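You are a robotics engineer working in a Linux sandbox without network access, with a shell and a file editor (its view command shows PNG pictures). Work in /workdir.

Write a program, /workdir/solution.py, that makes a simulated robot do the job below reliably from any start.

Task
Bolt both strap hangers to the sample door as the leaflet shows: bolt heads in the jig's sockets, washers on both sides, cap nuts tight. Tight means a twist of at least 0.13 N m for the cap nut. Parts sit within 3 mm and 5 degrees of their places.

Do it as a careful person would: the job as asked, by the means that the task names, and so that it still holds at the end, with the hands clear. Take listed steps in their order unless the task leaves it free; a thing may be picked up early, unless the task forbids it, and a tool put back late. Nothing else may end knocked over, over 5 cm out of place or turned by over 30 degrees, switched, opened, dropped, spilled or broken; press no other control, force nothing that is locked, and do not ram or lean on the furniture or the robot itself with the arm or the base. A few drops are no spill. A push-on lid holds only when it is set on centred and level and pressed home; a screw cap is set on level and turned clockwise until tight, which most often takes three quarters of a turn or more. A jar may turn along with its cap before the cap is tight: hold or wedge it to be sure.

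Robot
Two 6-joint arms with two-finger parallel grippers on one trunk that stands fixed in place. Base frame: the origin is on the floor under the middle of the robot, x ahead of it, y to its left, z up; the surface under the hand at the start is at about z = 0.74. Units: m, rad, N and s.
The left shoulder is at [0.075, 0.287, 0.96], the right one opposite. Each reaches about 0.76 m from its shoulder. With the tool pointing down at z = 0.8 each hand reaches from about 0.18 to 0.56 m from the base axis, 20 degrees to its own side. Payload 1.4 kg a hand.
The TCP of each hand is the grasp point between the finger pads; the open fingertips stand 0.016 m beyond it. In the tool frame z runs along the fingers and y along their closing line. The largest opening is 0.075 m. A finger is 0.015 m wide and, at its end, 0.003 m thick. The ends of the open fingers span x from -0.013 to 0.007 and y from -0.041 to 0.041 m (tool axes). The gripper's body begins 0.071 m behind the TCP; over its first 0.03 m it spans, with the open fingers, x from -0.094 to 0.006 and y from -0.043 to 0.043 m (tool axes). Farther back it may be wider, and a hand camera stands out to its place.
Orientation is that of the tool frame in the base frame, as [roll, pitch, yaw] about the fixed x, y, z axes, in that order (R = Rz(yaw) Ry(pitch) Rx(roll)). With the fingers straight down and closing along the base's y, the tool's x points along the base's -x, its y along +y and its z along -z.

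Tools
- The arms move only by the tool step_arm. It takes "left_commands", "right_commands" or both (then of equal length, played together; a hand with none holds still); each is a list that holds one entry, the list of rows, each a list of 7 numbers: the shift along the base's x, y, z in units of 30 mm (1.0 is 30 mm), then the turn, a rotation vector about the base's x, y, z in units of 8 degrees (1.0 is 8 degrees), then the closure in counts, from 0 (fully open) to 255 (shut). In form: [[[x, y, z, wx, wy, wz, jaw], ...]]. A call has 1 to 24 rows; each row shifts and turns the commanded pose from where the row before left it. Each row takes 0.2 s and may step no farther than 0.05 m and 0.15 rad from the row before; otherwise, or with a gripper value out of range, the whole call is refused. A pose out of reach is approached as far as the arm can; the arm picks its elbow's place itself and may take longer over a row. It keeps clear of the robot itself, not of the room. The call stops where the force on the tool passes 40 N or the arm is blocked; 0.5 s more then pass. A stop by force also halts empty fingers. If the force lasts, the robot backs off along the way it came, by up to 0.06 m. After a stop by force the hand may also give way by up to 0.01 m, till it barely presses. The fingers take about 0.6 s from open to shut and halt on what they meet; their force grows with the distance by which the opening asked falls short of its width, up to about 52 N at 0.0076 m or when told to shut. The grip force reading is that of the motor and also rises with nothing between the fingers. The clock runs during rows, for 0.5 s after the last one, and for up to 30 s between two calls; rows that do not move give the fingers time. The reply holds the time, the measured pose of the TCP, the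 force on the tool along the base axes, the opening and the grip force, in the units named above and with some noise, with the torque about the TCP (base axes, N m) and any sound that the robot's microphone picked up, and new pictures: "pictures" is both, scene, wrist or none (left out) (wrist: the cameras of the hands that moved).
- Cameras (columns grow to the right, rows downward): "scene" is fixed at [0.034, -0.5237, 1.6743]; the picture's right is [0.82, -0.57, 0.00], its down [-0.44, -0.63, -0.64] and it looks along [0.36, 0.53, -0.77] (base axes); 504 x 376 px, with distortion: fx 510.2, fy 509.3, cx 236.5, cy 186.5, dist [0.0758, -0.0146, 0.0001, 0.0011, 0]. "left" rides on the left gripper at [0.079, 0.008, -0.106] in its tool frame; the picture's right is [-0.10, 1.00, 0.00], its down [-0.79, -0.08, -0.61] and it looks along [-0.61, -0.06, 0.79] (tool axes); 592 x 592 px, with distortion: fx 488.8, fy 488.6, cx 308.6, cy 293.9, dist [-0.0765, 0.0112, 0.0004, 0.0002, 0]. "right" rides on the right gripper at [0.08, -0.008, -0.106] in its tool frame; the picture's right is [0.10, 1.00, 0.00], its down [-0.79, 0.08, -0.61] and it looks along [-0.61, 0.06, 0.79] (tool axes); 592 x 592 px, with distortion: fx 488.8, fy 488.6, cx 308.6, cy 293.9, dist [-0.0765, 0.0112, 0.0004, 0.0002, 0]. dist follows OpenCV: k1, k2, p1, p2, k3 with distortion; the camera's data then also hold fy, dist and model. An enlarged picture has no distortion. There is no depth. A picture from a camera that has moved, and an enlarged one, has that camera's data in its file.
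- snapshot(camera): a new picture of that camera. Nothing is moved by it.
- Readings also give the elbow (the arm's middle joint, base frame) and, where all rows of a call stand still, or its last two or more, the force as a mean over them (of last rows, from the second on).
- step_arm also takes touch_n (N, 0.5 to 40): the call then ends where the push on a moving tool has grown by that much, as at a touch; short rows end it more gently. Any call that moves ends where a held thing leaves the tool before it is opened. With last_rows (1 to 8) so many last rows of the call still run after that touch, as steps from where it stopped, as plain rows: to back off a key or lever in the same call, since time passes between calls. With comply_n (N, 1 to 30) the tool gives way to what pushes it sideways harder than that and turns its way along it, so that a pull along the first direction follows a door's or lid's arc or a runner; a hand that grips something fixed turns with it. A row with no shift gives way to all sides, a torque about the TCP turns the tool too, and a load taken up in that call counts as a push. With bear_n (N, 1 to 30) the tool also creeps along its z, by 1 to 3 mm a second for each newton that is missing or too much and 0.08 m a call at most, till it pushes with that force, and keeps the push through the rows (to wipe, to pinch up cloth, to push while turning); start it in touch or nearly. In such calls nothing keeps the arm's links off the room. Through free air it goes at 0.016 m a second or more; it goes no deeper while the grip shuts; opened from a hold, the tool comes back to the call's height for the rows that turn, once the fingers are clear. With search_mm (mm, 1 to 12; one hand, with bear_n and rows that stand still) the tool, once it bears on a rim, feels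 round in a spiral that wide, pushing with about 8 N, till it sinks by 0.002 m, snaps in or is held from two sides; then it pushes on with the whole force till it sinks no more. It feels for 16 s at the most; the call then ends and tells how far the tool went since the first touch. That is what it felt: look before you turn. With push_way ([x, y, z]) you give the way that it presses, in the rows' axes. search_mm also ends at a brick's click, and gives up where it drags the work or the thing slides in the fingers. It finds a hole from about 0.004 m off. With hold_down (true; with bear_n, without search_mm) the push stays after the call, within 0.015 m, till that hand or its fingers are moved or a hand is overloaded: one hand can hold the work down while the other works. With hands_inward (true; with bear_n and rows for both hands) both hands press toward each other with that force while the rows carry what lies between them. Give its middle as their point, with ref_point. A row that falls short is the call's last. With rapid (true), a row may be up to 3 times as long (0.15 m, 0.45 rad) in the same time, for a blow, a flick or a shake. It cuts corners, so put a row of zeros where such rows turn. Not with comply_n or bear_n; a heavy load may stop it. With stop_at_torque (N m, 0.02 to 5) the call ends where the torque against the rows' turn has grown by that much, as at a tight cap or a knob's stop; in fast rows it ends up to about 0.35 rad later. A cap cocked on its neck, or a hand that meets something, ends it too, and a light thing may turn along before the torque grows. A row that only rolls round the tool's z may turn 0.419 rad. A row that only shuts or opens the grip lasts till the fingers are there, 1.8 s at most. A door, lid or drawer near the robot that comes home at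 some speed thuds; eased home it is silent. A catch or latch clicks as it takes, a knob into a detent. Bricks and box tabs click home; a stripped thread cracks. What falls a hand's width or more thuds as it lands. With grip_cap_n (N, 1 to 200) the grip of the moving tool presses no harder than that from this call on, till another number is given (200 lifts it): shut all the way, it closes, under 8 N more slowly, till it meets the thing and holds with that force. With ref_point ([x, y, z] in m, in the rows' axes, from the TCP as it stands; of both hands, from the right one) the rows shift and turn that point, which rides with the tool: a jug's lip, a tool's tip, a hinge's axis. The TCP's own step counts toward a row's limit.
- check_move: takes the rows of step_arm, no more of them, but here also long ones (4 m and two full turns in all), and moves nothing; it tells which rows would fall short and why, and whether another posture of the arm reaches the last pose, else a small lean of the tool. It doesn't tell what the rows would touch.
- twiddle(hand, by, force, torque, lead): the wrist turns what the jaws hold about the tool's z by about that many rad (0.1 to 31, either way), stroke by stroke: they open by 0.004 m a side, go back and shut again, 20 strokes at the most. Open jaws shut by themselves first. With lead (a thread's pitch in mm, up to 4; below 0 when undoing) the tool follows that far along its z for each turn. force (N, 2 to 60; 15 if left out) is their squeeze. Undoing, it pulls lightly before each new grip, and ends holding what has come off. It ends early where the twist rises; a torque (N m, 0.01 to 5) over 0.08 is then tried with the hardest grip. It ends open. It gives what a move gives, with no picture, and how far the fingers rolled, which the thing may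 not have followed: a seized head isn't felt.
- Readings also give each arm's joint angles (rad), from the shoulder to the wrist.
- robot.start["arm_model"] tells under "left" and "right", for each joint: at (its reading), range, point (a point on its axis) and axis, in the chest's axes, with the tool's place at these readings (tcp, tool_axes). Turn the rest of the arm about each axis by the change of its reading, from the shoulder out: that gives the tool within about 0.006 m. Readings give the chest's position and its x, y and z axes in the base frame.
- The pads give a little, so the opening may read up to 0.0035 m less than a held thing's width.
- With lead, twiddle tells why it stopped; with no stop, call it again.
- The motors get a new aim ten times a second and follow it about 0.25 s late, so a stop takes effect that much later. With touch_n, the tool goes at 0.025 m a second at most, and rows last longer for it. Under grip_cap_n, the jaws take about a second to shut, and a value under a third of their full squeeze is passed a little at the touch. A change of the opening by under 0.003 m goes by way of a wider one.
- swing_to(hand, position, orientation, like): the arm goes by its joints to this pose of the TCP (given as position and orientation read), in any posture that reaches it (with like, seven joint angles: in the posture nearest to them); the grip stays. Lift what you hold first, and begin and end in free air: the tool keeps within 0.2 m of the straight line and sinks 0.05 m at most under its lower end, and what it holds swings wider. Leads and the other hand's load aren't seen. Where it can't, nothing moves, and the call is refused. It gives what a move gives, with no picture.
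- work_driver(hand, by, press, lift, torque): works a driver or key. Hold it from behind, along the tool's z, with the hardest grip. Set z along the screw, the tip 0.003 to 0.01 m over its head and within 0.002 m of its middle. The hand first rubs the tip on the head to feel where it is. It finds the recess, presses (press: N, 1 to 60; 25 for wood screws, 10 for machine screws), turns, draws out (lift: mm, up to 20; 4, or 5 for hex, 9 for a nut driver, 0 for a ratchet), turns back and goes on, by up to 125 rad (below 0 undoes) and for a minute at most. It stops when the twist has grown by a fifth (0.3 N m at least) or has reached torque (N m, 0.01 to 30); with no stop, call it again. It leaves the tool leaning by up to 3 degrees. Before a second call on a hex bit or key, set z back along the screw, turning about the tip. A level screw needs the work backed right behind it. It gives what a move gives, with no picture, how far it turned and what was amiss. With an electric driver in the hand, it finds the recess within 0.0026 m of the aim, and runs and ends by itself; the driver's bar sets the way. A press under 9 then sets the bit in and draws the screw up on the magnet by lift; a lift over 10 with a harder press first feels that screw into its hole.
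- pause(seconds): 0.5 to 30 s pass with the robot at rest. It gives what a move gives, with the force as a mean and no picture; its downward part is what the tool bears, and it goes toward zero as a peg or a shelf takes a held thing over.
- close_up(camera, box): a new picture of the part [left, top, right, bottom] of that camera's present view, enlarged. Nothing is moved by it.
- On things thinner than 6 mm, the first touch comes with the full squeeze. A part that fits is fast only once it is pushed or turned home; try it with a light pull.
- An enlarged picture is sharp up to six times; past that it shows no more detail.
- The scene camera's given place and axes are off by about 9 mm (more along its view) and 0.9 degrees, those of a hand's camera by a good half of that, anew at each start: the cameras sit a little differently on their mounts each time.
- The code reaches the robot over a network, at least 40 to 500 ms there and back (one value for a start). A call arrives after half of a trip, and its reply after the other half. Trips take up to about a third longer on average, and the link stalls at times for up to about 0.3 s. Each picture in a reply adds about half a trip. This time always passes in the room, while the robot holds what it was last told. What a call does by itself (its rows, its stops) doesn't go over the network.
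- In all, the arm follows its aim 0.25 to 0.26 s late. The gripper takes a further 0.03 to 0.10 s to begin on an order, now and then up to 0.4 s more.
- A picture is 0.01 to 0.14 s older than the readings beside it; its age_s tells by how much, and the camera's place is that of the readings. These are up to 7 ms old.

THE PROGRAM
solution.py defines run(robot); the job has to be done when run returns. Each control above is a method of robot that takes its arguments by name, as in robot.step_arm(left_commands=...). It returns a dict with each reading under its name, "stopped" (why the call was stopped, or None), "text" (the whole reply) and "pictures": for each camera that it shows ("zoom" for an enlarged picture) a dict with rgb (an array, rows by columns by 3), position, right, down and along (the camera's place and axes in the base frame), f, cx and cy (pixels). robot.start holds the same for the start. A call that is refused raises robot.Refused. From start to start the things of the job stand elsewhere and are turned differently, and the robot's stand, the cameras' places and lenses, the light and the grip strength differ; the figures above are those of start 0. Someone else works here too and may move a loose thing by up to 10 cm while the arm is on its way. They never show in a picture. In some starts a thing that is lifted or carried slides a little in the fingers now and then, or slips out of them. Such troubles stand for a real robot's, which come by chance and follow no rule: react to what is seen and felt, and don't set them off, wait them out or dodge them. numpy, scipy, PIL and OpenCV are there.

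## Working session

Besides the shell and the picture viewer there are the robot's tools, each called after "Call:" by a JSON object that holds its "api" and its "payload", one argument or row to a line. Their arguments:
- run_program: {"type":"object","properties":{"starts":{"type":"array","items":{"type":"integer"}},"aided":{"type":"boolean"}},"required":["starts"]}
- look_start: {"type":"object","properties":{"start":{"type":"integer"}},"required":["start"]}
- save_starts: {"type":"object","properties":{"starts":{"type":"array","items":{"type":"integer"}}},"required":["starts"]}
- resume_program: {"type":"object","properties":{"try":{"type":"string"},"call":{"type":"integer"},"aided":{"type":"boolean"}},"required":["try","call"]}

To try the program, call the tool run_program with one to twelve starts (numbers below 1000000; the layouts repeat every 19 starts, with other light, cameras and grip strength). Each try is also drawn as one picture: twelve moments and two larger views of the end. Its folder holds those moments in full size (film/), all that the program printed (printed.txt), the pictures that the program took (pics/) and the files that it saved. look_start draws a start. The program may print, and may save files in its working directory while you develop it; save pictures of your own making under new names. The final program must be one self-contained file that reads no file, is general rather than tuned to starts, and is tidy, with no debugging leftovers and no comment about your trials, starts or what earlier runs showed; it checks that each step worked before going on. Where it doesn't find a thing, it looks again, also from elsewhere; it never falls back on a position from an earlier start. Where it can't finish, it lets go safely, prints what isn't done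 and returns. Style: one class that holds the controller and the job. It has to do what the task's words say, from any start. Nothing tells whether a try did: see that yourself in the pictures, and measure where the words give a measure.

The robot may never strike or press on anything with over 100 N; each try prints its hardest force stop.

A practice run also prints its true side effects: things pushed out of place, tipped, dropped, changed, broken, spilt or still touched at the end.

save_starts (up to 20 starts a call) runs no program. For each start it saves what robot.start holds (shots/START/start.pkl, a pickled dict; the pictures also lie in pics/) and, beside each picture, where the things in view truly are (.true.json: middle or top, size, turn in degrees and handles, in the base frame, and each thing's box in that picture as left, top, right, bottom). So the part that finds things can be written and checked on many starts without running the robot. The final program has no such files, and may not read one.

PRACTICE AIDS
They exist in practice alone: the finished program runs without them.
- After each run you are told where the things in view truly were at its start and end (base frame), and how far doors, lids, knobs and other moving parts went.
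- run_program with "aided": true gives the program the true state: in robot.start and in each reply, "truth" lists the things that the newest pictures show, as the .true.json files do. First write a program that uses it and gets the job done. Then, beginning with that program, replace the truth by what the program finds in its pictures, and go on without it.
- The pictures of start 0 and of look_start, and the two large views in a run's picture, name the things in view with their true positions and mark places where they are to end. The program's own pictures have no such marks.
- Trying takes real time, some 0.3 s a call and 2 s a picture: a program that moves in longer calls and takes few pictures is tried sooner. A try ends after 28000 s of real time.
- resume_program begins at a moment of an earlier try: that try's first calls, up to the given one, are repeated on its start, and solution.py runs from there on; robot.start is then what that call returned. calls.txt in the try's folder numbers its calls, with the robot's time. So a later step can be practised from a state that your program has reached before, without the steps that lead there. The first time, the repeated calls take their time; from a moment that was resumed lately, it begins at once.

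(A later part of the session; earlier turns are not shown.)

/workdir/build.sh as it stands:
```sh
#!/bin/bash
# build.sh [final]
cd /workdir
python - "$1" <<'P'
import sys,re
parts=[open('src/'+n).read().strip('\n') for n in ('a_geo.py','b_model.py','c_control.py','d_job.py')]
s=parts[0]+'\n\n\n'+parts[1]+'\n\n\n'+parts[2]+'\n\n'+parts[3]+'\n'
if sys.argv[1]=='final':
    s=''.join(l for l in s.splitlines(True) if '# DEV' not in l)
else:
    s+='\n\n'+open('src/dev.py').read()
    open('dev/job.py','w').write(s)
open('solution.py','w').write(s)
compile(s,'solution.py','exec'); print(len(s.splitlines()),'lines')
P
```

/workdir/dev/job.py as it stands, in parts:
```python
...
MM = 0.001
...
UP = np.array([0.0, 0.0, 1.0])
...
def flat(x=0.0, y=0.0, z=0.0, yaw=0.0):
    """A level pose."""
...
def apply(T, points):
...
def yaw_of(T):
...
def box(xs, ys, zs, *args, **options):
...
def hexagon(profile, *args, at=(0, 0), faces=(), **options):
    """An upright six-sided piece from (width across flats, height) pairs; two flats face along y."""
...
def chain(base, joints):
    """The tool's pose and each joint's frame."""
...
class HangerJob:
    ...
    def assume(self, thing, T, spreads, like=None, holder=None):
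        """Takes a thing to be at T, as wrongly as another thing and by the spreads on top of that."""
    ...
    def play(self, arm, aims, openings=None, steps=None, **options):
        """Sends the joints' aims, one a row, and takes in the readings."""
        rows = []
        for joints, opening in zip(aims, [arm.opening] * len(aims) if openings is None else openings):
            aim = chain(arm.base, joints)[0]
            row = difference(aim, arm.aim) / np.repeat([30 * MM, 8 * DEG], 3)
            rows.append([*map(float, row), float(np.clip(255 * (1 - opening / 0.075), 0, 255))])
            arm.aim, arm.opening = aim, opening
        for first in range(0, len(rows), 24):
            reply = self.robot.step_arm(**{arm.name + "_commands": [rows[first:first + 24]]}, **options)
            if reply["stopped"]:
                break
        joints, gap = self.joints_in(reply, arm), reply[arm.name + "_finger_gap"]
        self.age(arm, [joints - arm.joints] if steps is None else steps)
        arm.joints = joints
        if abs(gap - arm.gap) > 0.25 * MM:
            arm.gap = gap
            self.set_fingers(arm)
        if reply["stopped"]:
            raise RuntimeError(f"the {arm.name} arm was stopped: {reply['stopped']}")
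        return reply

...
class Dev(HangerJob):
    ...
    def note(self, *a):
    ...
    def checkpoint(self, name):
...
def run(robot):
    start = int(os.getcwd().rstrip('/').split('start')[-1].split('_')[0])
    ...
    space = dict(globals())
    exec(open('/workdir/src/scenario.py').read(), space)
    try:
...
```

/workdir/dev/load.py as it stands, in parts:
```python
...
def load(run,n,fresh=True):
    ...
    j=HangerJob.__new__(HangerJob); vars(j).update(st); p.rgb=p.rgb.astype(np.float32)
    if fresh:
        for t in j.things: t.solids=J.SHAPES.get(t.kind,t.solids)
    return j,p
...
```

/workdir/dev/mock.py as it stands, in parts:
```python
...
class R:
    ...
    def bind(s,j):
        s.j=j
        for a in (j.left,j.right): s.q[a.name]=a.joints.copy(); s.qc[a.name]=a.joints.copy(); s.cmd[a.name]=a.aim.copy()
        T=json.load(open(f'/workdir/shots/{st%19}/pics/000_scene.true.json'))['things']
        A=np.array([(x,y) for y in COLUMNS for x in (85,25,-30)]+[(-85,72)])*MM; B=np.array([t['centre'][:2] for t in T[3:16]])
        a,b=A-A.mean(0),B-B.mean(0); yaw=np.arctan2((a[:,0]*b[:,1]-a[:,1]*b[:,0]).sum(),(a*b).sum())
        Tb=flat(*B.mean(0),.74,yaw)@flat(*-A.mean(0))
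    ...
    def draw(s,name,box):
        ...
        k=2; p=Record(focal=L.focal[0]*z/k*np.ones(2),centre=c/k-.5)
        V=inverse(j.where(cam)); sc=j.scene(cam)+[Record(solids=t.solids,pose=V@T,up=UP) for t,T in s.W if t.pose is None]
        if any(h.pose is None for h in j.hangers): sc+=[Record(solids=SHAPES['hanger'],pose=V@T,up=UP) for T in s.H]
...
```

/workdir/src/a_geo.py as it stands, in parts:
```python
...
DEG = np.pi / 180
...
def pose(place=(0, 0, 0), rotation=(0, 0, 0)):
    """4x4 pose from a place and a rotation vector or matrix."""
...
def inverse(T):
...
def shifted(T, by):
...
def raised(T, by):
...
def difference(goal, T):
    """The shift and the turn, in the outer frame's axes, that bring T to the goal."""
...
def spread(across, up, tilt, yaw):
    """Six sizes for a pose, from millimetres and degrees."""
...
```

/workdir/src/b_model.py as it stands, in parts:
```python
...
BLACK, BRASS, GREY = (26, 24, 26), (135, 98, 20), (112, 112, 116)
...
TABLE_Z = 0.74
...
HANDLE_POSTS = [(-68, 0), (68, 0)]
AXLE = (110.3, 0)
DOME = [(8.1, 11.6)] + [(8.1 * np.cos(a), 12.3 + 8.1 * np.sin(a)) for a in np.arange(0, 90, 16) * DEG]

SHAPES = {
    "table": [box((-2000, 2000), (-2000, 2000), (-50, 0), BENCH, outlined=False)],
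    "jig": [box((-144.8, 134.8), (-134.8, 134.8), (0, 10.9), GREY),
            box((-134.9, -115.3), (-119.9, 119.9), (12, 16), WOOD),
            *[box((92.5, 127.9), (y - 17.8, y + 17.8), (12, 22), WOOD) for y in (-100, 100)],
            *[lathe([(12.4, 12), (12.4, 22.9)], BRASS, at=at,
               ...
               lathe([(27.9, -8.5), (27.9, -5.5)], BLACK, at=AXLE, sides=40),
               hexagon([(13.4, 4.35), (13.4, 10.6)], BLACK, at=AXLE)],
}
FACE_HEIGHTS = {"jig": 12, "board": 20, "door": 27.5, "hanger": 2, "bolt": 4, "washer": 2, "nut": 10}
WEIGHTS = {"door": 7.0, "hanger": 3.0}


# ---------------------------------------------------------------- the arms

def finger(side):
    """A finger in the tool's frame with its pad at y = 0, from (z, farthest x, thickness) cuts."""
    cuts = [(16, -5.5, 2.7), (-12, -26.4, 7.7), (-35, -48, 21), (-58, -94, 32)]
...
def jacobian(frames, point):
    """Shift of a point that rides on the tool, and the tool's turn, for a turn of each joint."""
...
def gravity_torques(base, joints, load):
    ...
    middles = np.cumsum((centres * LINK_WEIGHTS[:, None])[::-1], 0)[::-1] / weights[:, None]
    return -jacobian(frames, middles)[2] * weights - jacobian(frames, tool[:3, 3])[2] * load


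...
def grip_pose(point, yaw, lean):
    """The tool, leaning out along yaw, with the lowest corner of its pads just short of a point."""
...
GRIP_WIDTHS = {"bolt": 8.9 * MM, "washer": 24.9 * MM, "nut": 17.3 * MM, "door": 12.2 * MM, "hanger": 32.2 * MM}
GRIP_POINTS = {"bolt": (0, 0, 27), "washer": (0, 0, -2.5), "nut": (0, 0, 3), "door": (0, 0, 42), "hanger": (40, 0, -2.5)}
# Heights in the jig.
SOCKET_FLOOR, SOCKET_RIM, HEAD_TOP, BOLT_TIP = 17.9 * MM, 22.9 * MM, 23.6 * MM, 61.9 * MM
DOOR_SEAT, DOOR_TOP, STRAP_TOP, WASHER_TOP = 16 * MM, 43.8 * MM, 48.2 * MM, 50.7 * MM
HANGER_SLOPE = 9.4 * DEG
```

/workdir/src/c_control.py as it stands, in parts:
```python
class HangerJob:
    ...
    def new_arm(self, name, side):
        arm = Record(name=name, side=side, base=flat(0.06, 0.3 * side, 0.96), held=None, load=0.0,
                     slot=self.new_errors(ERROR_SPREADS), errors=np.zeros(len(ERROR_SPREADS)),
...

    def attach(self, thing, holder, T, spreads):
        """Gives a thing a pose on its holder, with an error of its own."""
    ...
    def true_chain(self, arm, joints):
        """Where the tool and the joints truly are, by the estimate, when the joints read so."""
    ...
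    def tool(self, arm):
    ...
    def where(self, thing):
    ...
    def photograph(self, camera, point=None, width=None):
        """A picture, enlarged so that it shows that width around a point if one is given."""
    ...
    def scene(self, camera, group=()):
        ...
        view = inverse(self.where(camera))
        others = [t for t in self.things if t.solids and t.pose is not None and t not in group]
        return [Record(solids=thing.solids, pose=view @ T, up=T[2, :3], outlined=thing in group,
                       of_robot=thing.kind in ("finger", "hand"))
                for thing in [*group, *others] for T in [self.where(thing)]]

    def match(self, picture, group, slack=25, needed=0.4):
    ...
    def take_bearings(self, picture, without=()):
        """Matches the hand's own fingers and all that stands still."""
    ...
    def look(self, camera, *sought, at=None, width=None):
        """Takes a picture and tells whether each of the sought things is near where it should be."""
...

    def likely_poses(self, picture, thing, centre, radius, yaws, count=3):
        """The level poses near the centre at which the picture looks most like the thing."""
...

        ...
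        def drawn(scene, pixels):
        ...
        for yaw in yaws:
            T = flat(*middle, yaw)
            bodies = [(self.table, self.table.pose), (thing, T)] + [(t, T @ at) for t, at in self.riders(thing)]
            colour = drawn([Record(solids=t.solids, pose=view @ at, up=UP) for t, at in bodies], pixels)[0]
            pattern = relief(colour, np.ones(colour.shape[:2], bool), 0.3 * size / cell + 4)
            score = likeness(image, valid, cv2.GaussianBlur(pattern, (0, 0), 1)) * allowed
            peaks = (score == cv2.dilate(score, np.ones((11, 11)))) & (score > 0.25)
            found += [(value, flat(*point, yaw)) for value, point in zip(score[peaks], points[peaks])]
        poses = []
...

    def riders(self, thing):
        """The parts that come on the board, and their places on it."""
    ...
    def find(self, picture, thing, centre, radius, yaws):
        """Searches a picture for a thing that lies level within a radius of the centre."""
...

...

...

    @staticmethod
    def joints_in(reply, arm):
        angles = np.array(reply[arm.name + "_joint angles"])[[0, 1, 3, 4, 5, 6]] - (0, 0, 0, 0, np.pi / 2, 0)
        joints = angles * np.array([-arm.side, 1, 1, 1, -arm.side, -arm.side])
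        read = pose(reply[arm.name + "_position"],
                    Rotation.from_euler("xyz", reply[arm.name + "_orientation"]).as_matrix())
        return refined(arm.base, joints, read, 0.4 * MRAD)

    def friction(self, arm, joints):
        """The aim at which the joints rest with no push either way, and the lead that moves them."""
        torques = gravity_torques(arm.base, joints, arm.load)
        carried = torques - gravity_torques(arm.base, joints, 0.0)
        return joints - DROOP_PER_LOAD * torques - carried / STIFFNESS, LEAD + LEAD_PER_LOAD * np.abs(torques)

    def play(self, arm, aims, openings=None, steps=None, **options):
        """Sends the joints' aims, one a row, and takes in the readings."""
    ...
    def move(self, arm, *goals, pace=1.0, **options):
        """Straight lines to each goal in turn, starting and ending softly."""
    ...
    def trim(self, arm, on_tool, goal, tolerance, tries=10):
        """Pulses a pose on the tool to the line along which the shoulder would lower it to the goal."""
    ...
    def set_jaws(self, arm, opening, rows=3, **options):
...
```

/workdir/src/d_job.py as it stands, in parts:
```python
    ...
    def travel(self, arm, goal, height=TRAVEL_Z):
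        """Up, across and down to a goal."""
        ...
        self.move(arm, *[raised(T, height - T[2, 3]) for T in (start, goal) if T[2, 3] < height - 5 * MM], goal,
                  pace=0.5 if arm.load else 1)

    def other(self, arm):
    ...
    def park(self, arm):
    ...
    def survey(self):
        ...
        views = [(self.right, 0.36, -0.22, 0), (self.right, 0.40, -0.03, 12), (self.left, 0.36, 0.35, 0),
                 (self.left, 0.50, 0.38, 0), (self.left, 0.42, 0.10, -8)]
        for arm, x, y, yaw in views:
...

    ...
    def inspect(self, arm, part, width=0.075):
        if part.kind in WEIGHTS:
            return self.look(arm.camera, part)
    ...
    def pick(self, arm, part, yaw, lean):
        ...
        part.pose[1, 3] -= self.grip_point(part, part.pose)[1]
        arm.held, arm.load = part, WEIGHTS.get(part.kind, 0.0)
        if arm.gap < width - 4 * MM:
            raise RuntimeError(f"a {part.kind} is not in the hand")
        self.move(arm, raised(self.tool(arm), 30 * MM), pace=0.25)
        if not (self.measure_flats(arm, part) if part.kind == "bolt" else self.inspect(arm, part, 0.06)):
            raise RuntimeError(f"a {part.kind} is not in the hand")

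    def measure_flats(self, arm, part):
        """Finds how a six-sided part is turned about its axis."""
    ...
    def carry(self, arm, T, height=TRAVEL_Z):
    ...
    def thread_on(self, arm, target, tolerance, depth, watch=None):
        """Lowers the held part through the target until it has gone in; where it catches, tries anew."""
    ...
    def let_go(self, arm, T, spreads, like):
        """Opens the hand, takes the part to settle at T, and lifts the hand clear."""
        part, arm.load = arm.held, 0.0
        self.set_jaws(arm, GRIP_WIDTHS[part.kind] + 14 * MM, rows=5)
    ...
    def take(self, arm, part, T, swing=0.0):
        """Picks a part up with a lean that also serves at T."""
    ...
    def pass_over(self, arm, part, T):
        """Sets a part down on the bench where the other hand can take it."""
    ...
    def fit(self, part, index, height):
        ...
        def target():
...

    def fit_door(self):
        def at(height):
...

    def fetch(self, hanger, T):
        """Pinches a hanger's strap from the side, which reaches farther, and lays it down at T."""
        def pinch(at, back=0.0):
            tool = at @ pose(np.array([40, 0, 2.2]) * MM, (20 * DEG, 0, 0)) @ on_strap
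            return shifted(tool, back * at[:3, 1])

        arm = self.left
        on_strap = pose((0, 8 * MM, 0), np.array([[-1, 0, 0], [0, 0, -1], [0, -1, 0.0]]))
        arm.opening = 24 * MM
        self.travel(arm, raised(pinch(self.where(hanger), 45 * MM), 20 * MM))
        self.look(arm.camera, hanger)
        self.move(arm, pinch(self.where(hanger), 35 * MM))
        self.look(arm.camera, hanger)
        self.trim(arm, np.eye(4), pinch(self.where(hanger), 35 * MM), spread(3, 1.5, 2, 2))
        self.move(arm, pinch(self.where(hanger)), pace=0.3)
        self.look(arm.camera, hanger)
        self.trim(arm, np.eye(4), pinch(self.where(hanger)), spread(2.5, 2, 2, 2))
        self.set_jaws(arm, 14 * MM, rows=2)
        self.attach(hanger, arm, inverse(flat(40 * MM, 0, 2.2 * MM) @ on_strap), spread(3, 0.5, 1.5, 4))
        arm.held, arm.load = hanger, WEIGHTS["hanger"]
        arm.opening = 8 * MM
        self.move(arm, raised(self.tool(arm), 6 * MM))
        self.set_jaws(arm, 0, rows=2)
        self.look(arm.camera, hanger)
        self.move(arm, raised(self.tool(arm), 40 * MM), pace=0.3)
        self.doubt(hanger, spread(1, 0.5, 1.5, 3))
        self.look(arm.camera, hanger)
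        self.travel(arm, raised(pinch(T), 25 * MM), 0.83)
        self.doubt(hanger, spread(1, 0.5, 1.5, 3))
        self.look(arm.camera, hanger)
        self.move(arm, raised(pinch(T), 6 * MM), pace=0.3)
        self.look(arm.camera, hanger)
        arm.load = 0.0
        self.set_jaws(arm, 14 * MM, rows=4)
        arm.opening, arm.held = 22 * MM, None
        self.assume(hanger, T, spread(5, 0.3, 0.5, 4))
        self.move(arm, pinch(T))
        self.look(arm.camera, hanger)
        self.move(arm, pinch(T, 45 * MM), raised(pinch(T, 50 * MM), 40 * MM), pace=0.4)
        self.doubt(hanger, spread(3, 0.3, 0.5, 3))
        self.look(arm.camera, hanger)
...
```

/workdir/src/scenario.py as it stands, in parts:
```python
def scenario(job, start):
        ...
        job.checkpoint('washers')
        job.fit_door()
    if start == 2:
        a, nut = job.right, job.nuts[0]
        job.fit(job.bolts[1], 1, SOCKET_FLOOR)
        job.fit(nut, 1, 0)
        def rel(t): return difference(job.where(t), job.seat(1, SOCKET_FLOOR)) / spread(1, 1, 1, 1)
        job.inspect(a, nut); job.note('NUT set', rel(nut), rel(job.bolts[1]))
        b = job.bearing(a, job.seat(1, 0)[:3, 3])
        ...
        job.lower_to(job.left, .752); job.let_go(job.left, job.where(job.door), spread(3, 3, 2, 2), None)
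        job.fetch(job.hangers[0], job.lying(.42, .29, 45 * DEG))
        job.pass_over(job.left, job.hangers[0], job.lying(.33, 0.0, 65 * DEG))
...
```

```bash
cd /workdir && python - <<'P'
import re
def sub(f,a,b,n=1):
    s=open(f).read(); assert a in s,(f,a); open(f,'w').write(s.replace(a,b) if n==0 else s.replace(a,b,n))
b='src/b_model.py'; c='src/c_control.py'; d='src/d_job.py'
sub(b,'''               hexagon([(13.4, 4.35), (13.4, 10.6)], BLACK, at=AXLE)],
''','''               hexagon([(13.4, 4.35), (13.4, 10.6)], BLACK, at=AXLE)],
    "shadow": [box((-50, 126), (-17, 17), (0, 0.1), BLACK, outlined=False)],
''')
sub(b,'WEIGHTS = {"door": 7.0, "hanger": 3.0}','''# The heavy things' weights and centres.
LOADS = {"door": (6.5, np.array([0, 0, 18]) * MM), "hanger": (5.2, np.array([76, 0, -7]) * MM)}
NO_LOAD = (0.0, np.zeros(3))''')
sub(b,'jacobian(frames, tool[:3, 3])[2] * load','jacobian(frames, apply(tool, load[1]))[2] * load[0]')
sub(c,'load=0.0','load=NO_LOAD'); sub(c,'joints, 0.0)','joints, NO_LOAD)')
sub(d,'part.kind in WEIGHTS','part.kind in LOADS',0)
sub(d,'arm.held, arm.load = part, WEIGHTS.get(part.kind, 0.0)','self.hold(arm, part)')
sub(d,'arm.held, arm.load = hanger, WEIGHTS["hanger"]','self.hold(arm, hanger)')
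sub(d,'part, arm.load = arm.held, 0.0','part, arm.load = arm.held, NO_LOAD')
sub(d,'arm.load = 0.0','arm.load = NO_LOAD')
sub(d,'pace=0.5 if arm.load else 1','pace=0.5 if arm.load[0] else 1')
sub(d,'''    def measure_flats(''','''    @staticmethod
    def hold(arm, part):
        weight, centre = LOADS.get(part.kind, NO_LOAD)
        arm.held, arm.load = part, (weight, apply(part.pose, centre))

    def measure_flats(''')
sub(c,'''        others = [t for t in self.things if t.solids and t.pose is not None and t not in group]
        return [Record(solids=thing.solids, pose=view @ T, up=T[2, :3], outlined=thing in group,
                       of_robot=thing.kind in ("finger", "hand"))
                for thing in [*group, *others] for T in [self.where(thing)]]
''','''        others = [t for t in self.things if t.solids and t.pose is not None and t not in group]
        return bodies(view, [(thing, self.where(thing)) for thing in [*group, *others]], len(group))
''')
sub(c,'''            bodies = [(self.table, self.table.pose), (thing, T)] + [(t, T @ at) for t, at in self.riders(thing)]
            colour = drawn([Record(solids=t.solids, pose=view @ at, up=UP) for t, at in bodies], pixels)[0]
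''','''            placed = [(self.table, self.table.pose), (thing, T)] + [(t, T @ at) for t, at in self.riders(thing)]
            colour = drawn(bodies(view, placed), pixels)[0]
''')
sub(b,'''

# ---------------------------------------------------------------- the arms
''','''

def bodies(view, placed, outlined=0):
    """Things at poses as a camera has them, the first ones outlined, and the hangers' shadows."""
    def body(solids, T, **marks):
        return Record(solids=solids, pose=view @ T, up=T[2, :3], **marks)

    return ([body(thing.solids, T, outlined=index < outlined, of_robot=thing.kind in ("finger", "hand"))
             for index, (thing, T) in enumerate(placed)]
            + [body(SHAPES["shadow"], flat(*T[:2, 3], TABLE_Z, yaw_of(T)), outlined=False, of_robot=False)
               for thing, T in placed if thing.kind == "hanger"])


# ---------------------------------------------------------------- the arms
''')
sub('dev/mock.py','Record(solids=t.solids,pose=V@T,up=UP)','Record(solids=t.solids,pose=V@T,up=UP)')
sub('dev/load.py',"    if fresh:\n","    for a in (j.left,j.right):\n        if isinstance(a.load,float): a.load=(a.load,np.zeros(3))\n    if fresh:\n")
P
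./build.sh; OMP_NUM_THREADS=1 python dev/t2.py
```

```text
1396 lines
0
   [791. 335.] 94 ['0.88 [791. 331.] 91', '0.88 [791. 331.] 91', '0.88 [791. 331.] 91']
   [701. 332.] 90 ['0.80 [705. 331.] 91', '0.81 [705. 331.] 91', '0.25 [701. 332.] 90']
   [773. 347.] 70 ['0.87 [791. 331.] 91', '0.88 [791. 331.] 91', '0.88 [791. 331.] 91']
   [680. 338.] 74 ['0.81 [705. 330.] 91', '0.80 [705. 330.] 91', '0.37 [680. 338.] 74']
   [785. 425.] 86 ['0.32 [785. 425.] 86', '0.15 [785. 425.] 86', '0.88 [790. 334.] 91']
   [791. 452.] 58 ['0.18 [791. 452.] 58', '0.20 [791. 452.] 58', '0.15 [791. 452.] 58']
1
   [758. 344.] 86 ['0.81 [760. 341.] 86', '0.81 [760. 341.] 86', '0.81 [760. 341.] 86']
   [758. 365.] 86 ['0.81 [760. 341.] 86', '0.48 [758. 365.] 86', '0.46 [758. 365.] 86']
   [671. 347.] 86 ['0.76 [675. 347.] 86', '0.77 [675. 347.] 86', '0.18 [671. 347.] 86']
   [764. 431.] 78 ['0.37 [764. 431.] 78', '0.45 [764. 431.] 78', '0.48 [764. 431.] 78']
   [767. 452.] 62 ['0.18 [767. 452.] 62', '0.20 [767. 452.] 62', '0.48 [767. 452.] 62']
   [917. 380.] 82 ['0.03 [917. 380.] 82', '0.08 [917. 380.] 82', '0.10 [917. 380.] 82']
2
   [800. 389.] 94 ['0.83 [801. 371.] 93', '0.57 [801. 388.] 93', '0.66 [801. 390.] 93']
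   [713. 368.] 90 ['0.77 [717. 366.] 93', '0.76 [717. 366.] 93', '0.65 [799. 390.] 92']
   [560. 350.] 86 ['0.11 [560. 350.] 86', '0.16 [560. 350.] 86', '0.17 [560. 350.] 86']
   [692. 374.] 74 ['0.77 [717. 365.] 92', '0.78 [717. 365.] 92', '0.34 [692. 374.] 74']
   [563. 380.] 106 ['0.20 [563. 380.] 106', '0.15 [563. 380.] 106', '0.26 [563. 380.] 106']
   [800. 458.] 82 ['0.28 [800. 458.] 82', '0.64 [800. 392.] 93', '0.20 [800. 458.] 82']
3
   [764. 371.] 98 ['0.60 [764. 368.] 96', '0.60 [764. 368.] 96', '0.60 [764. 368.] 96']
   [569. 404.] 86 ['0.35 [569. 404.] 86', '0.34 [569. 404.] 86', '0.34 [569. 404.] 86']
   [578. 428.] 94 ['0.18 [578. 428.] 94', '0.23 [578. 428.] 94', '0.19 [578. 428.] 94']
   [758. 470.] 58 ['0.13 [758. 470.] 58', '0.14 [758. 470.] 58', '0.25 [758. 470.] 58']
   [758. 446.] 82 ['0.24 [758. 446.] 82', '0.59 [763. 370.] 96', '0.84 [765. 356.] 96']
   [680. 344.] 94 ['0.75 [680. 345.] 96', '0.75 [680. 345.] 96', '0.75 [680. 345.] 96']
12
   [827. 380.] 114 ['0.85 [831. 371.] 112', '0.85 [832. 371.] 112', '0.85 [832. 371.] 112']
   [560. 350.] 82 ['0.20 [560. 350.] 82', '0.22 [560. 350.] 82', '0.25 [560. 350.] 82']
   [749. 341.] 114 ['0.79 [752. 339.] 112', '0.79 [752. 339.] 112', '0.84 [831. 371.] 112']
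   [569. 404.] 82 ['0.09 [569. 404.] 82', '0.02 [569. 404.] 82', '0.25 [569. 404.] 82']
   [563. 368.] 74 ['0.39 [563. 368.] 74', '0.19 [563. 368.] 74', '0.21 [563. 368.] 74']
   [578. 428.] 94 ['0.00 [578. 428.] 94', '0.11 [578. 428.] 94', '0.03 [578. 428.] 94']
```

```bash
cd /workdir && python - <<'P'
import json,numpy as np
for s in range(19):
    T=json.load(open(f'shots/{s}/pics/000_scene.true.json'))['things']
    H=[t for t in T if 'hanger' in t['name']]
    D=[t for t in T if 'sample' in t['name']]
    N=[t for t in T if 'nut' in t['name']]; B=[t for t in T if 'bolt' in t['name']]
    print(s,[(np.round(t['centre'][:2],3).tolist(),t['yaw'],round(np.hypot(t['centre'][0]-.06,t['centre'][1]-.3),3)) for t in H],[(np.round(t['centre'][:2],3).tolist(),t['yaw']+90) for t in D], 'nut0',np.round(N[0]['centre'][:2],3),'bolt r',[round(np.hypot(t['centre'][0]-.06,t['centre'][1]+.3),3) for t in B][::3])
P
```

```text
0 [([0.697, 0.378], 1.0, np.float64(0.642)), ([0.782, 0.379], 1.0, np.float64(0.726))] [([0.398, 0.349], 1.0)] nut0 [ 0.411 -0.164] bolt r [np.float64(0.543), np.float64(0.541)]
1 [([0.68, 0.39], -4.0, np.float64(0.626)), ([0.764, 0.384], -4.0, np.float64(0.709))] [([0.406, 0.348], -13.0)] nut0 [ 0.398 -0.141] bolt r [np.float64(0.539), np.float64(0.532)]
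2 [([0.711, 0.419], 3.0, np.float64(0.662)), ([0.795, 0.424], 3.0, np.float64(0.745))] [([0.446, 0.341], -7.0)] nut0 [ 0.328 -0.151] bolt r [np.float64(0.469), np.float64(0.46)]
3 [([0.675, 0.391], 7.0, np.float64(0.622)), ([0.759, 0.401], 7.0, np.float64(0.706))] [([0.503, 0.385], 5.0)] nut0 [ 0.434 -0.147] bolt r [np.float64(0.566), np.float64(0.548)]
4 [([0.702, 0.385], 12.0, np.float64(0.648)), ([0.785, 0.403], 12.0, np.float64(0.732))] [([0.529, 0.354], -2.0)] nut0 [ 0.407 -0.157] bolt r [np.float64(0.536), np.float64(0.515)]
5 [([0.709, 0.389], -3.0, np.float64(0.655)), ([0.794, 0.386], -3.0, np.float64(0.739))] [([0.517, 0.341], -6.0)] nut0 [ 0.376 -0.141] bolt r [np.float64(0.516), np.float64(0.499)]
6 [([0.707, 0.423], 1.0, np.float64(0.659)), ([0.792, 0.424], 1.0, np.float64(0.742))] [([0.438, 0.361], -10.0)] nut0 [ 0.327 -0.14 ] bolt r [np.float64(0.469), np.float64(0.445)]
7 [([0.683, 0.392], 4.0, np.float64(0.63)), ([0.768, 0.399], 4.0, np.float64(0.715))] [([0.433, 0.361], -11.0)] nut0 [ 0.417 -0.127] bolt r [np.float64(0.558), np.float64(0.535)]
8 [([0.704, 0.403], -4.0, np.float64(0.652)), ([0.788, 0.397], -4.0, np.float64(0.734))] [([0.401, 0.366], -3.0)] nut0 [ 0.36 -0.17] bolt r [np.float64(0.494), np.float64(0.495)]
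9 [([0.706, 0.4], 0.0, np.float64(0.654)), ([0.791, 0.401], 0.0, np.float64(0.738))] [([0.434, 0.332], 18.0)] nut0 [ 0.424 -0.164] bolt r [np.float64(0.551), np.float64(0.537)]
10 [([0.713, 0.398], 11.0, np.float64(0.66)), ([0.796, 0.414], 11.0, np.float64(0.745))] [([0.515, 0.326], 3.0)] nut0 [ 0.465 -0.127] bolt r [np.float64(0.583), np.float64(0.53)]
11 [([0.695, 0.414], -16.0, np.float64(0.645)), ([0.777, 0.39], -16.0, np.float64(0.723))] [([0.494, 0.374], -6.0)] nut0 [ 0.396 -0.148] bolt r [np.float64(0.525), np.float64(0.497)]
12 [([0.728, 0.39], 23.0, np.float64(0.674)), ([0.806, 0.423], 23.0, np.float64(0.756))] [([0.451, 0.345], -7.0)] nut0 [ 0.4   -0.146] bolt r [np.float64(0.532), np.float64(0.509)]
13 [([0.706, 0.406], -11.0, np.float64(0.655)), ([0.789, 0.39], -11.0, np.float64(0.735))] [([0.456, 0.358], -3.0)] nut0 [ 0.344 -0.112] bolt r [np.float64(0.472), np.float64(0.412)]
14 [([0.72, 0.388], 22.0, np.float64(0.666)), ([0.799, 0.42], 22.0, np.float64(0.749))] [([0.476, 0.332], 2.0)] nut0 [ 0.389 -0.1  ] bolt r [np.float64(0.508), np.float64(0.439)]
15 [([0.683, 0.39], 13.0, np.float64(0.629)), ([0.765, 0.409], 13.0, np.float64(0.713))] [([0.505, 0.39], 0.0)] nut0 [ 0.4   -0.122] bolt r [np.float64(0.53), np.float64(0.487)]
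16 [([0.666, 0.387], 0.0, np.float64(0.612)), ([0.751, 0.387], 0.0, np.float64(0.696))] [([0.459, 0.363], -14.0)] nut0 [ 0.346 -0.124] bolt r [np.float64(0.491), np.float64(0.463)]
17 [([0.698, 0.393], 15.0, np.float64(0.645)), ([0.78, 0.415], 15.0, np.float64(0.729))] [([0.399, 0.353], -20.0)] nut0 [ 0.454 -0.113] bolt r [np.float64(0.574), np.float64(0.516)]
18 [([0.673, 0.383], 2.0, np.float64(0.619)), ([0.758, 0.387], 2.0, np.float64(0.703))] [([0.448, 0.357], -7.0)] nut0 [ 0.388 -0.132] bolt r [np.float64(0.511), np.float64(0.464)]
```

```bash
cd /workdir && cat > dev/ed.py <<'P'
def sub(f,a,b,n=1):
    s=open(f).read(); assert a in s,(f,a); open(f,'w').write(s.replace(a,b) if n==0 else s.replace(a,b,n))
def method(f,name,text):
    """replace method/function `name` (up to the next def/decorator/section comment at the same indent)"""
    import re
    s=open(f).read(); m=re.search(r'^( *)(@staticmethod\n *)?def %s\('%name,s,re.M); assert m,name
    ind=m.group(1); e=re.compile(r'^(%s|)(def |@|# ---|class |[A-Z_]+ = )'%ind,re.M).search(s,m.end())
    end=e.start() if e else len(s); old=s[m.start():end]; tail=old[len(old.rstrip('\n')):]
    open(f,'w').write(s[:m.start()]+(text.strip('\n')+tail if text else '')+s[end:])
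a='/workdir/src/a_geo.py'; b='/workdir/src/b_model.py'; c='/workdir/src/c_control.py'; d='/workdir/src/d_job.py'
P
python - <<'P'
import sys; sys.path.insert(0,'dev')
from ed import *
method(c,'lower','''
    def lower(self, arm, depth, plumb=False):
        """Lowers the tool by the shoulder, and the wrist if plumb; what it meets, it presses only lightly."""
        rest, lead = self.friction(arm, arm.joints)
        tool, frames = self.true_chain(arm, arm.joints)
        effect = (frames[0, :3, :3].T @ jacobian(frames, tool[:3, 3])[:3])[[0, 2]]
        turns = np.array([0, 1, 0, -plumb * effect[0, 1] / effect[0, 3], 0, 0])
        turns *= depth / -(effect[1] @ turns)
        aims = [rest + np.sign(turns) * lead + turns * share for share in (0.25, 0.5, 0.75, 1, 1)]
        self.play(arm, aims + [rest + turns], rapid=True)
''')
sub(c,'def likely_poses(self, picture, thing, centre, radius, yaws, count=3):','def likely_poses(self, picture, thing, centre, radius, yaws, count=6):')
sub(c,'T = flat(*middle, yaw)','T = resting(thing.kind, *middle, yaw)')
sub(c,'(value, flat(*point, yaw))','(value, resting(thing.kind, *point, yaw))')
sub(b,'''def bodies(view''','''def resting(kind, x, y, z, yaw):
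    """How a thing lies: level, but for a hanger on the bare bench, which rests on its wheel and its end."""
    if kind == "hanger" and z < TABLE_Z + MM:
        return flat(x, y, z, yaw) @ pose((-50 * MM, 0, 0), (0, -HANGER_SLOPE, 0)) @ flat(50 * MM)
    return flat(x, y, z, yaw)


def bodies(view''')
sub(b,'\nHANGER_SLOPE = 9.4 * DEG','')
sub(b,'AXLE = (110.3, 0)\n','AXLE = (110.3, 0)\nHANGER_SLOPE = 9.4 * DEG\n')
sub(b,'"hanger": (40, 0, -2.5)','"hanger": (45, 0, -2.5)')
sub(d,'(self.left, 0.50, 0.38, 0)','(self.left, 0.50, 0.38, 10)')
method(d,'lying','')
method(d,'fit_door','''
    def set_down(self, arm, target, tolerance, watch):
        """Lowers a part that is on the bolts to its target, step by step and keeping it in line."""
        part = arm.held
        for _ in range(8):
            height = self.where(part)[2, 3] - target()[2, 3]
            self.trim(arm, part.pose, raised(target(), height), tolerance, 4)
            if height < 9 * MM:
                break
            self.lower(arm, min(9 * MM, height - 5 * MM), plumb=True)
            self.inspect(arm, part)
            watch()
        self.lower(arm, self.where(part)[2, 3] - target()[2, 3] + 4 * MM, plumb=True)
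        watch()  # DEV

    def fit_door(self):
        def at(height):
            return self.where(self.jig) @ flat(-45 * MM, 0, height)

        def watch():
            self.look(self.right.camera, door)
            self.look(self.overview, door, at=at(BOLT_TIP)[:3, 3] + (0.04, 0, 0), width=0.33)

        arm, door = self.left, self.door
        self.take(arm, door, at(BOLT_TIP))
        self.carry(arm, at(BOLT_TIP + 25 * MM), 0.89)
        self.right.opening = 0.075
        self.travel(self.right, grip_pose(apply(at(0), (-0.02, -0.21, 0.10)), 55 * DEG, 28 * DEG))
        watch()
        self.thread_on(arm, lambda: at(BOLT_TIP - 11 * MM), spread(0.6, 2, 0.6, 0.25), 4 * MM, watch)
        self.set_down(arm, lambda: at(DOOR_SEAT), spread(0.9, 4, 1.2, 0.45), watch)
        self.let_go(arm, at(DOOR_SEAT), spread(1, 0.5, 0.3, 0.5), self.jig)
        watch()

    def fit_hanger(self, hanger, arm):
        def at(height):
            return self.where(self.jig) @ flat(0, arm.side * 100 * MM, height)

        def watch():
            self.look(helper.camera, hanger, at=at(BOLT_TIP)[:3, 3] + (0.04, 0, 0), width=0.22)

        helper = self.other(arm)
        self.fetch(hanger, resting("hanger", 0.46, 0.265, TABLE_Z, 78 * DEG))
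        if arm is self.right:
            self.pass_over(self.left, hanger, resting("hanger", 0.29, -0.01, TABLE_Z, 55 * DEG))
        self.take(arm, hanger, at(BOLT_TIP))
        self.carry(arm, at(BOLT_TIP + 30 * MM))
        helper.opening = 0.075
        self.travel(helper, grip_pose(apply(at(0), (-0.06, helper.side * 0.2, 0.13)), arm.side * 65 * DEG, 25 * DEG))
        watch()
        self.thread_on(arm, lambda: at(BOLT_TIP - 1.2 * MM), spread(0.5, 2, 1.2, 0.6), 3 * MM, watch)
        self.set_down(arm, lambda: at(DOOR_TOP), spread(0.9, 4, 2, 1.5), watch)
        self.let_go(arm, at(DOOR_TOP), spread(1, 0.5, 0.3, 1), self.jig)
        watch()
''')
method(d,'fetch','''
    def fetch(self, hanger, T):
        """Pinches a hanger's strap from the side, which reaches farther, and lays it down at T."""
        def pinch(at, back=0.0):
            tool = at @ pose(np.array([40, 0, 2.2]) * MM, (20 * DEG, 0, 0)) @ on_strap
            return shifted(tool, back * at[:3, 1])

        arm = self.left
        on_strap = pose((0, 11 * MM, 0), np.array([[-1, 0, 0], [0, 0, -1], [0, -1, 0.0]]))
        arm.opening = 24 * MM
        self.park(self.right)
        self.travel(arm, raised(pinch(self.where(hanger), 45 * MM), 20 * MM))
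        self.look(arm.camera, hanger)
        self.move(arm, pinch(self.where(hanger), 32 * MM))
        self.look(arm.camera, hanger)
        self.trim(arm, np.eye(4), pinch(self.where(hanger), 32 * MM), spread(3, 1.5, 2, 2))
        self.move(arm, pinch(self.where(hanger)), pace=0.3)
        self.look(arm.camera, hanger)
        self.trim(arm, np.eye(4), pinch(self.where(hanger)), spread(4, 2, 3, 3), 3)
        self.set_jaws(arm, 14 * MM, rows=2)
        grip = inverse(self.where(hanger)) @ self.tool(arm)
        self.attach(hanger, arm, inverse(pose((*grip[:2, 3], 2.2 * MM), on_strap[:3, :3])), spread(3, 0.5, 1.5, 4))
        self.hold(arm, hanger)
        arm.opening = 8 * MM
        self.move(arm, raised(self.tool(arm), 4 * MM))
        self.set_jaws(arm, 0, rows=2)
        self.look(arm.camera)  # DEV
        self.move(arm, raised(self.tool(arm), 40 * MM), pace=0.3)
        self.look(arm.camera)  # DEV
        self.travel(arm, raised(pinch(T), 25 * MM), 0.81)
        self.look(arm.camera)
        self.move(arm, raised(pinch(T), 6 * MM), pace=0.3)
        self.look(arm.camera)  # DEV
        arm.load = NO_LOAD
        self.set_jaws(arm, 14 * MM, rows=3)
        arm.opening, arm.held = 22 * MM, None
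        hanger.pose = None
        self.move(arm, pinch(T))
        self.look(arm.camera)  # DEV
        self.move(arm, pinch(T, 40 * MM), raised(pinch(T, 45 * MM), 40 * MM), pace=0.4)
        arm.opening = 0.075
        self.travel(arm, grip_pose(apply(T, (0.03, 0, 0)) + 0.11 * UP, yaw_of(T), 10 * DEG))
        picture = self.photograph(arm.camera)
        self.take_bearings(picture)
        hanger.holder = None
        self.find(picture, hanger, (*T[:2, 3], TABLE_Z), 0.05, yaw_of(T) + np.arange(-20, 21, 4) * DEG)
        self.note("LAID", difference(self.where(hanger), T) / spread(1, 1, 1, 1))  # DEV
''')
sub(d,"            raise RuntimeError(f\"a {part.kind} is not in the hand\")\n\n    @staticmethod","            raise RuntimeError(f\"a {part.kind} is not in the hand\")\n\n    @staticmethod")
s='src/scenario.py'
sub(s,'''        job.fit_door()
''','''        job.fit_door()
        job.checkpoint('door')
        job.fit_hanger(job.hangers[0], job.right)
        job.fit_hanger(job.hangers[1], job.left)
        job.checkpoint('hangers')
        for i in range(4): job.fit(job.washers[4 + i], i, STRAP_TOP)
''')
t=open(s).read(); t=t[:t.index('        job.fetch(job.hangers[0]')]+'''        job.fetch(job.hangers[0], resting("hanger", 0.46, 0.265, TABLE_Z, 78 * DEG))
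        job.pass_over(job.left, job.hangers[0], resting("hanger", 0.29, -0.01, TABLE_Z, 55 * DEG))
        job.fetch(job.hangers[1], resting("hanger", 0.46, 0.265, TABLE_Z, 78 * DEG))
'''
open(s,'w').write(t)
P
./build.sh; (OMP_NUM_THREADS=1 timeout 500 python dev/mock.py 12 > tmp/m0.txt 2>&1 &) ; OMP_NUM_THREADS=1 timeout 450 python dev/mock.py 0; cat tmp/m0.txt;  for n in 0 12; do echo == $n; grep -E "PICK|RESULT|FAILED|LAID" tmp/m_start$n/log.txt | cut -c1-160 | tail -24; done
```

```text
1438 lines
6, in fit
    self.pass_over(self.right, part, flat(0.345, 0.03, TABLE_Z))
    ~~~~~~~~~~~~~~^^^^^^^^^^^^^^^^^^^^^^^^^^^^^^^^^^^^^^^^^^^^^^
  File "/workdir/dev/job.py", line 1165, in pass_over
    if part.kind not in WEIGHTS:
                        ^^^^^^^
NameError: name 'WEIGHTS' is not defined

calls 60 clock 82.50000000000038 real 23 cpu 23
== 0
15 23s PICK right bolt [ 576.74 -134.64  747.99] [18, 36]
33 47s RESULT bolt True [ 0.11  0.12  0.01  0.04 -0.04 -0.5 ]
33 47s PICK right bolt [ 585.3  -181.86  748.09] [13, 27]
51 70s RESULT bolt True [ 0.05 -0.29  0.01  0.03 -0.07 -0.99]
51 70s PICK right bolt [ 593.15 -229.47  748.12] [8, 24]
60 83s FAILED Traceback (most recent call last):
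== 12
15 23s PICK left door [451.03 345.23 740.  ] [-7, 24]
```

```bash
cd /workdir && sed -i 's/not in WEIGHTS/not in LOADS/' src/d_job.py && ./build.sh; pkill -f mock.py; (OMP_NUM_THREADS=1 timeout 500 python dev/mock.py 12 > tmp/m0.txt 2>&1 &) ; OMP_NUM_THREADS=1 timeout 450 python dev/mock.py 0; cat tmp/m0.txt;  for n in 0 12; do echo == $n; grep -E "PICK|RESULT|FAILED|LAID" tmp/m_start$n/log.txt | cut -c1-160 | tail -24; done
```

```text
1438 lines
 / spread(1, 1, 1, 1))  # DEV
                      ~~~~~~~~~~^^^^^^^^^^^^^^^^^^^^^^^
  File "/workdir/dev/job.py", line 63, in difference
    return np.r_[goal[:3, 3] - T[:3, 3], turn_vector(goal[:3, :3] @ T[:3, :3].T)]
                 ~~~~^^^^^^^
TypeError: 'NoneType' object is not subscriptable

calls 297 clock 430.1999999999896 real 78 cpu 78
 / spread(1, 1, 1, 1))  # DEV
                      ~~~~~~~~~~^^^^^^^^^^^^^^^^^^^^^^^
  File "/workdir/dev/job.py", line 63, in difference
    return np.r_[goal[:3, 3] - T[:3, 3], turn_vector(goal[:3, :3] @ T[:3, :3].T)]
                 ~~~~^^^^^^^
TypeError: 'NoneType' object is not subscriptable

calls 54 clock 85.90000000000049 real 17 cpu 18
== 0
51 70s PICK right bolt [ 593.15 -229.47  748.12] [8, 24]
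67 94s RESULT bolt True [ 0.01 -0.04  0.01  0.03 -0.04  0.39]
67 94s PICK left bolt [341.55  23.13 740.01] [-45, 30]
86 123s RESULT bolt True [-0.05 -0.01  0.01 -0.03 -0.05 -0.03]
86 123s PICK right bolt [ 601.07 -276.7   748.15] [2, 27]
103 151s RESULT bolt True [ 0.   -0.05  0.01  0.03 -0.02  0.02]
103 151s PICK left bolt [340.44  24.09 740.01] [-45, 15]
122 180s RESULT bolt True [-0.01  0.03  0.02 -0.05 -0.09 -0.81]
122 180s PICK right washer [ 518.23 -144.41  761.  ] [19, 36]
141 209s RESULT washer True [-0.03 -0.04  0.03 -0.03  0.13  0.  ]
141 209s PICK right washer [ 526.   -191.81  761.01] [13, 27]
159 232s RESULT washer True [-0.09 -0.04  0.07 -0.26  0.37 -0.  ]
159 232s PICK right washer [ 533.68 -239.31  761.05] [7, 15]
175 255s RESULT washer True [-0.01 -0.03  0.   -0.02  0.03 -0.4 ]
175 255s PICK left washer [342.29  23.02 740.  ] [-44, 27]
194 285s RESULT washer True [-0.    0.01  0.03  0.01  0.29  0.01]
194 285s PICK right washer [ 541.61 -286.42  761.05] [2, 15]
211 313s RESULT washer True [-0.   -0.03  0.   -0.02  0.02  0.79]
211 313s PICK left washer [340.54  24.24 740.  ] [-45, 15]
230 342s RESULT washer True [-0.03  0.01  0.07  0.19  0.39 -0.  ]
230 342s PICK left door [399.66 349.98 739.98] [1, 24]
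271 388s RESULT door True [-0.01 -0.03  0.04 -0.   -0.06  0.02]
297 430s FAILED Traceback (most recent call last):
    self.note("LAID", difference(self.where(hanger), T) / spread(1, 1, 1, 1))  # DEV
== 12
15 23s PICK left door [451.03 345.23 740.  ] [-7, 24]
31 47s RESULT door True [-0.   -0.02 -0.05 -0.01  0.03  0.04]
54 86s FAILED Traceback (most recent call last):
    self.note("LAID", difference(self.where(hanger), T) / spread(1, 1, 1, 1))  # DEV
```

```bash
cd /workdir && python - <<'P'
import sys; sys.path.insert(0,'dev')
from ed import *
sub(d,'''        hanger.pose = None
        self.move(arm, pinch(T))
        self.look(arm.camera)  # DEV
''','''        self.assume(hanger, T, spread(8, 0.3, 0.5, 6))
        self.move(arm, pinch(T))
        self.photograph(arm.camera)  # DEV
''')
sub(d,'''        self.take_bearings(picture)
        hanger.holder = None
''','''        self.take_bearings(picture, [hanger])
''')
P
./build.sh; pkill -f mock.py; (OMP_NUM_THREADS=1 timeout 500 python dev/mock.py 12 > tmp/m0.txt 2>&1 &) ; OMP_NUM_THREADS=1 timeout 450 python dev/mock.py 0; cat tmp/m0.txt;  for n in 0 12; do echo == $n; grep -E "PICK|RESULT|FAILED|LAID" tmp/m_start$n/log.txt | cut -c1-160 | tail -22; done;  python - <<'P'
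import pickle,numpy as np,sys
sys.path.insert(0,'dev')
from job import *
for n in (0,12):
    M=pickle.load(open(f'/workdir/tmp/m_start{n}/moves.pkl','rb'))
    for a in ('left','right'):
        A=np.concatenate([m['aims'] for m in M if m['arm']==a])
        print(n,a,A.min(0),A.max(0), max(chain(flat(.06,.3,.96),q)[1][4][1,3] for q in A) if a=='left' else '')
P
```

```text
1437 lines
 norm(v[:3])<=.05*f and norm(v[3:])<=.15*f and 0<=row[6]<=255,row
           ^^^^^^^^^^^^^^^^^^^^^^^^^^^^^^^^^^^^^^^^^^^^^^^^^^^^^^^^^^^^
AssertionError: [-0.8401367011053503, -0.319031404817565, -1.4627488037702605, -0.37431651484698086, 0.9438143776122743, 0.09723511599359992, 168.63999999999996]

calls 341 clock 495.6999999999871 real 112 cpu 111
calls 95 clock 150.99999999999991 real 32 cpu 31
== 0
103 151s RESULT bolt True [ 0.   -0.05  0.01  0.03 -0.02  0.02]
103 151s PICK left bolt [340.44  24.09 740.01] [-45, 15]
122 180s RESULT bolt True [-0.01  0.03  0.02 -0.05 -0.09 -0.81]
122 180s PICK right washer [ 518.23 -144.41  761.  ] [19, 36]
141 209s RESULT washer True [-0.03 -0.04  0.03 -0.03  0.13  0.  ]
141 209s PICK right washer [ 526.   -191.81  761.01] [13, 27]
159 232s RESULT washer True [-0.09 -0.04  0.07 -0.26  0.37 -0.  ]
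159 232s PICK right washer [ 533.68 -239.31  761.05] [7, 15]
175 255s RESULT washer True [-0.01 -0.03  0.   -0.02  0.03 -0.4 ]
175 255s PICK left washer [342.29  23.02 740.  ] [-44, 27]
194 285s RESULT washer True [-0.    0.01  0.03  0.01  0.29  0.01]
194 285s PICK right washer [ 541.61 -286.42  761.05] [2, 15]
211 313s RESULT washer True [-0.   -0.03  0.   -0.02  0.02  0.79]
211 313s PICK left washer [340.54  24.24 740.  ] [-45, 15]
230 342s RESULT washer True [-0.03  0.01  0.07  0.19  0.39 -0.  ]
230 342s PICK left door [399.66 349.98 739.98] [1, 24]
271 388s RESULT door True [-0.01 -0.03  0.04 -0.   -0.06  0.02]
297 430s LAID [-1.2   0.06  1.38  0.17  2.59  0.  ]
297 430s PICK left hanger [458.67 264.41 749.55] [78, 15]
314 455s RESULT hanger True [ 0.07  0.26  0.05 -0.01  0.11 -0.07]
314 455s PICK right hanger [284.31  -3.46 748.22] [55, 48]
341 496s FAILED Traceback (most recent call last):
== 12
15 23s PICK left door [451.03 345.23 740.  ] [-7, 24]
31 47s RESULT door True [-0.   -0.02 -0.05 -0.01  0.03  0.04]
54 86s LAID [-2.14  0.75  1.51  0.17  2.56  0.09]
54 86s PICK left hanger [457.72 265.1  749.67] [78, 15]
71 111s RESULT hanger True [ 0.08  0.17  0.04 -0.04  0.05 -0.08]
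95 151s LAID [-1.61  0.23  1.42  0.17  2.57  0.05]
0 left [-0.85 -0.11  0.55 -1.66 -0.31 -1.81] [0.38 1.21 2.88 1.51 0.5  0.84] 0.4202916312414009
0 right [-0.23 -0.21  0.71 -0.66 -0.32 -0.65] [0.93 1.1  2.41 1.48 0.33 0.45] 
12 left [-0.84 -0.04  0.54 -1.66 -0.38 -1.8 ] [0.38 1.6  2.88 1.51 0.51 0.25] 0.4028264849642299
12 right [-0.23 -0.04  0.76  1.19 -0.02 -0.24] [0.67 0.74 1.92 1.47 0.09 0.45] 
```

```bash
cd /workdir && python - <<'P'
import sys; sys.path.insert(0,'dev')
from ed import *
sub(c,', rapid=True','',0)
sub(c,'[rows[first:first + 24]]}, **options)','[rows[first:first + 24]]}, rapid=True, **options)')
sub(d,'0.46, 0.265, TABLE_Z, 78 * DEG','0.52, 0.29, TABLE_Z, 85 * DEG')
sub('src/scenario.py','0.46, 0.265, TABLE_Z, 78 * DEG','0.52, 0.29, TABLE_Z, 85 * DEG',0)
P
./build.sh; pkill -f mock.py; (OMP_NUM_THREADS=1 timeout 500 python dev/mock.py 12 > tmp/m0.txt 2>&1 &) ; OMP_NUM_THREADS=1 timeout 450 python dev/mock.py 0; cat tmp/m0.txt;  for n in 0 12; do echo == $n; grep -E "PICK|RESULT|FAILED|LAID" tmp/m_start$n/log.txt | cut -c1-160 | tail -17; done;  python - <<'P'
import pickle,numpy as np,sys
sys.path.insert(0,'dev')
from job import *
for n in (0,12):
    M=pickle.load(open(f'/workdir/tmp/m_start{n}/moves.pkl','rb'))
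    for a in ('left','right'):
        A=np.concatenate([m['aims'] for m in M if m['arm']==a])
        print(n,a,A.min(0),A.max(0), max(chain(flat(.06,.3,.96),q)[1][4][1,3] for q in A) if a=='left' else '')
P
```

```text
1437 lines
calls 507 clock 746.6000000000216 real 147 cpu 147
calls 96 clock 150.49999999999994 real 30 cpu 30
== 0
315 456s PICK right hanger [284.44  -4.82 748.13] [55, 48]
344 500s RESULT hanger True [-0.46 -0.01  0.03  0.04 -0.06 -0.03]
370 545s LAID [-0.31 -0.57  0.53  0.01  0.02 -0.07]
370 545s PICK left hanger [519.63 288.76 748.7 ] [85, 39]
398 584s RESULT hanger True [-0.11 -0.01 -0.05  0.03 -0.05  0.05]
399 584s PICK right washer [ 464.21 -153.04  760.91] [20, 36]
418 613s RESULT washer False [ 0.  0. -0.  0.  0.  0.]
418 613s PICK right washer [ 471.97 -200.42  760.96] [14, 27]
436 637s RESULT washer False [ 0.  0. -0.  0.  0.  0.]
436 637s PICK right washer [ 479.76 -247.67  761.  ] [7, 15]
452 660s RESULT washer True [-0.05 -0.06  0.01 -0.05  0.01 -0.15]
452 660s PICK left washer [342.22  22.96 740.01] [-44, 27]
471 690s RESULT washer False [ 0.   -0.    0.01  0.   -0.   -0.  ]
471 690s PICK right washer [ 487.61 -294.99  761.03] [1, 15]
488 717s RESULT washer True [-0.02 -0.04  0.   -0.02  0.03 -0.2 ]
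488 717s PICK left washer [340.65  24.29 740.  ] [-44, 15]
507 747s RESULT washer False [ 0. -0.  0.  0.  0. -0.]
== 12
15 23s PICK left door [451.03 345.23 740.  ] [-7, 24]
31 47s RESULT door True [-0.   -0.02 -0.05 -0.01  0.03  0.04]
55 86s LAID [-0.16 -0.13  0.6   0.01  0.03 -0.12]
55 86s PICK left hanger [519.79 289.2  748.77] [85, 15]
72 112s RESULT hanger True [-0.09 -0.13 -0.03  0.08  0.05 -0.05]
96 150s LAID [-0.37 -0.43  0.55 -0.    0.03 -0.16]
0 left [-0.84 -0.11  0.55 -1.65 -0.75 -1.81] [0.31 1.49 2.69 1.51 0.7  0.84] 0.4223522659138309
0 right [-0.23 -0.21  0.71 -0.66 -0.32 -0.65] [0.92 1.11 2.42 1.48 0.33 0.45] 
12 left [-0.83 -0.04  0.54 -1.64 -0.37 -1.79] [0.32 1.6  2.69 1.51 0.33 0.25] 0.4032750461117127
12 right [-0.23 -0.04  0.76  1.19 -0.02 -0.24] [0.67 0.74 1.92 1.47 0.09 0.45] 
```

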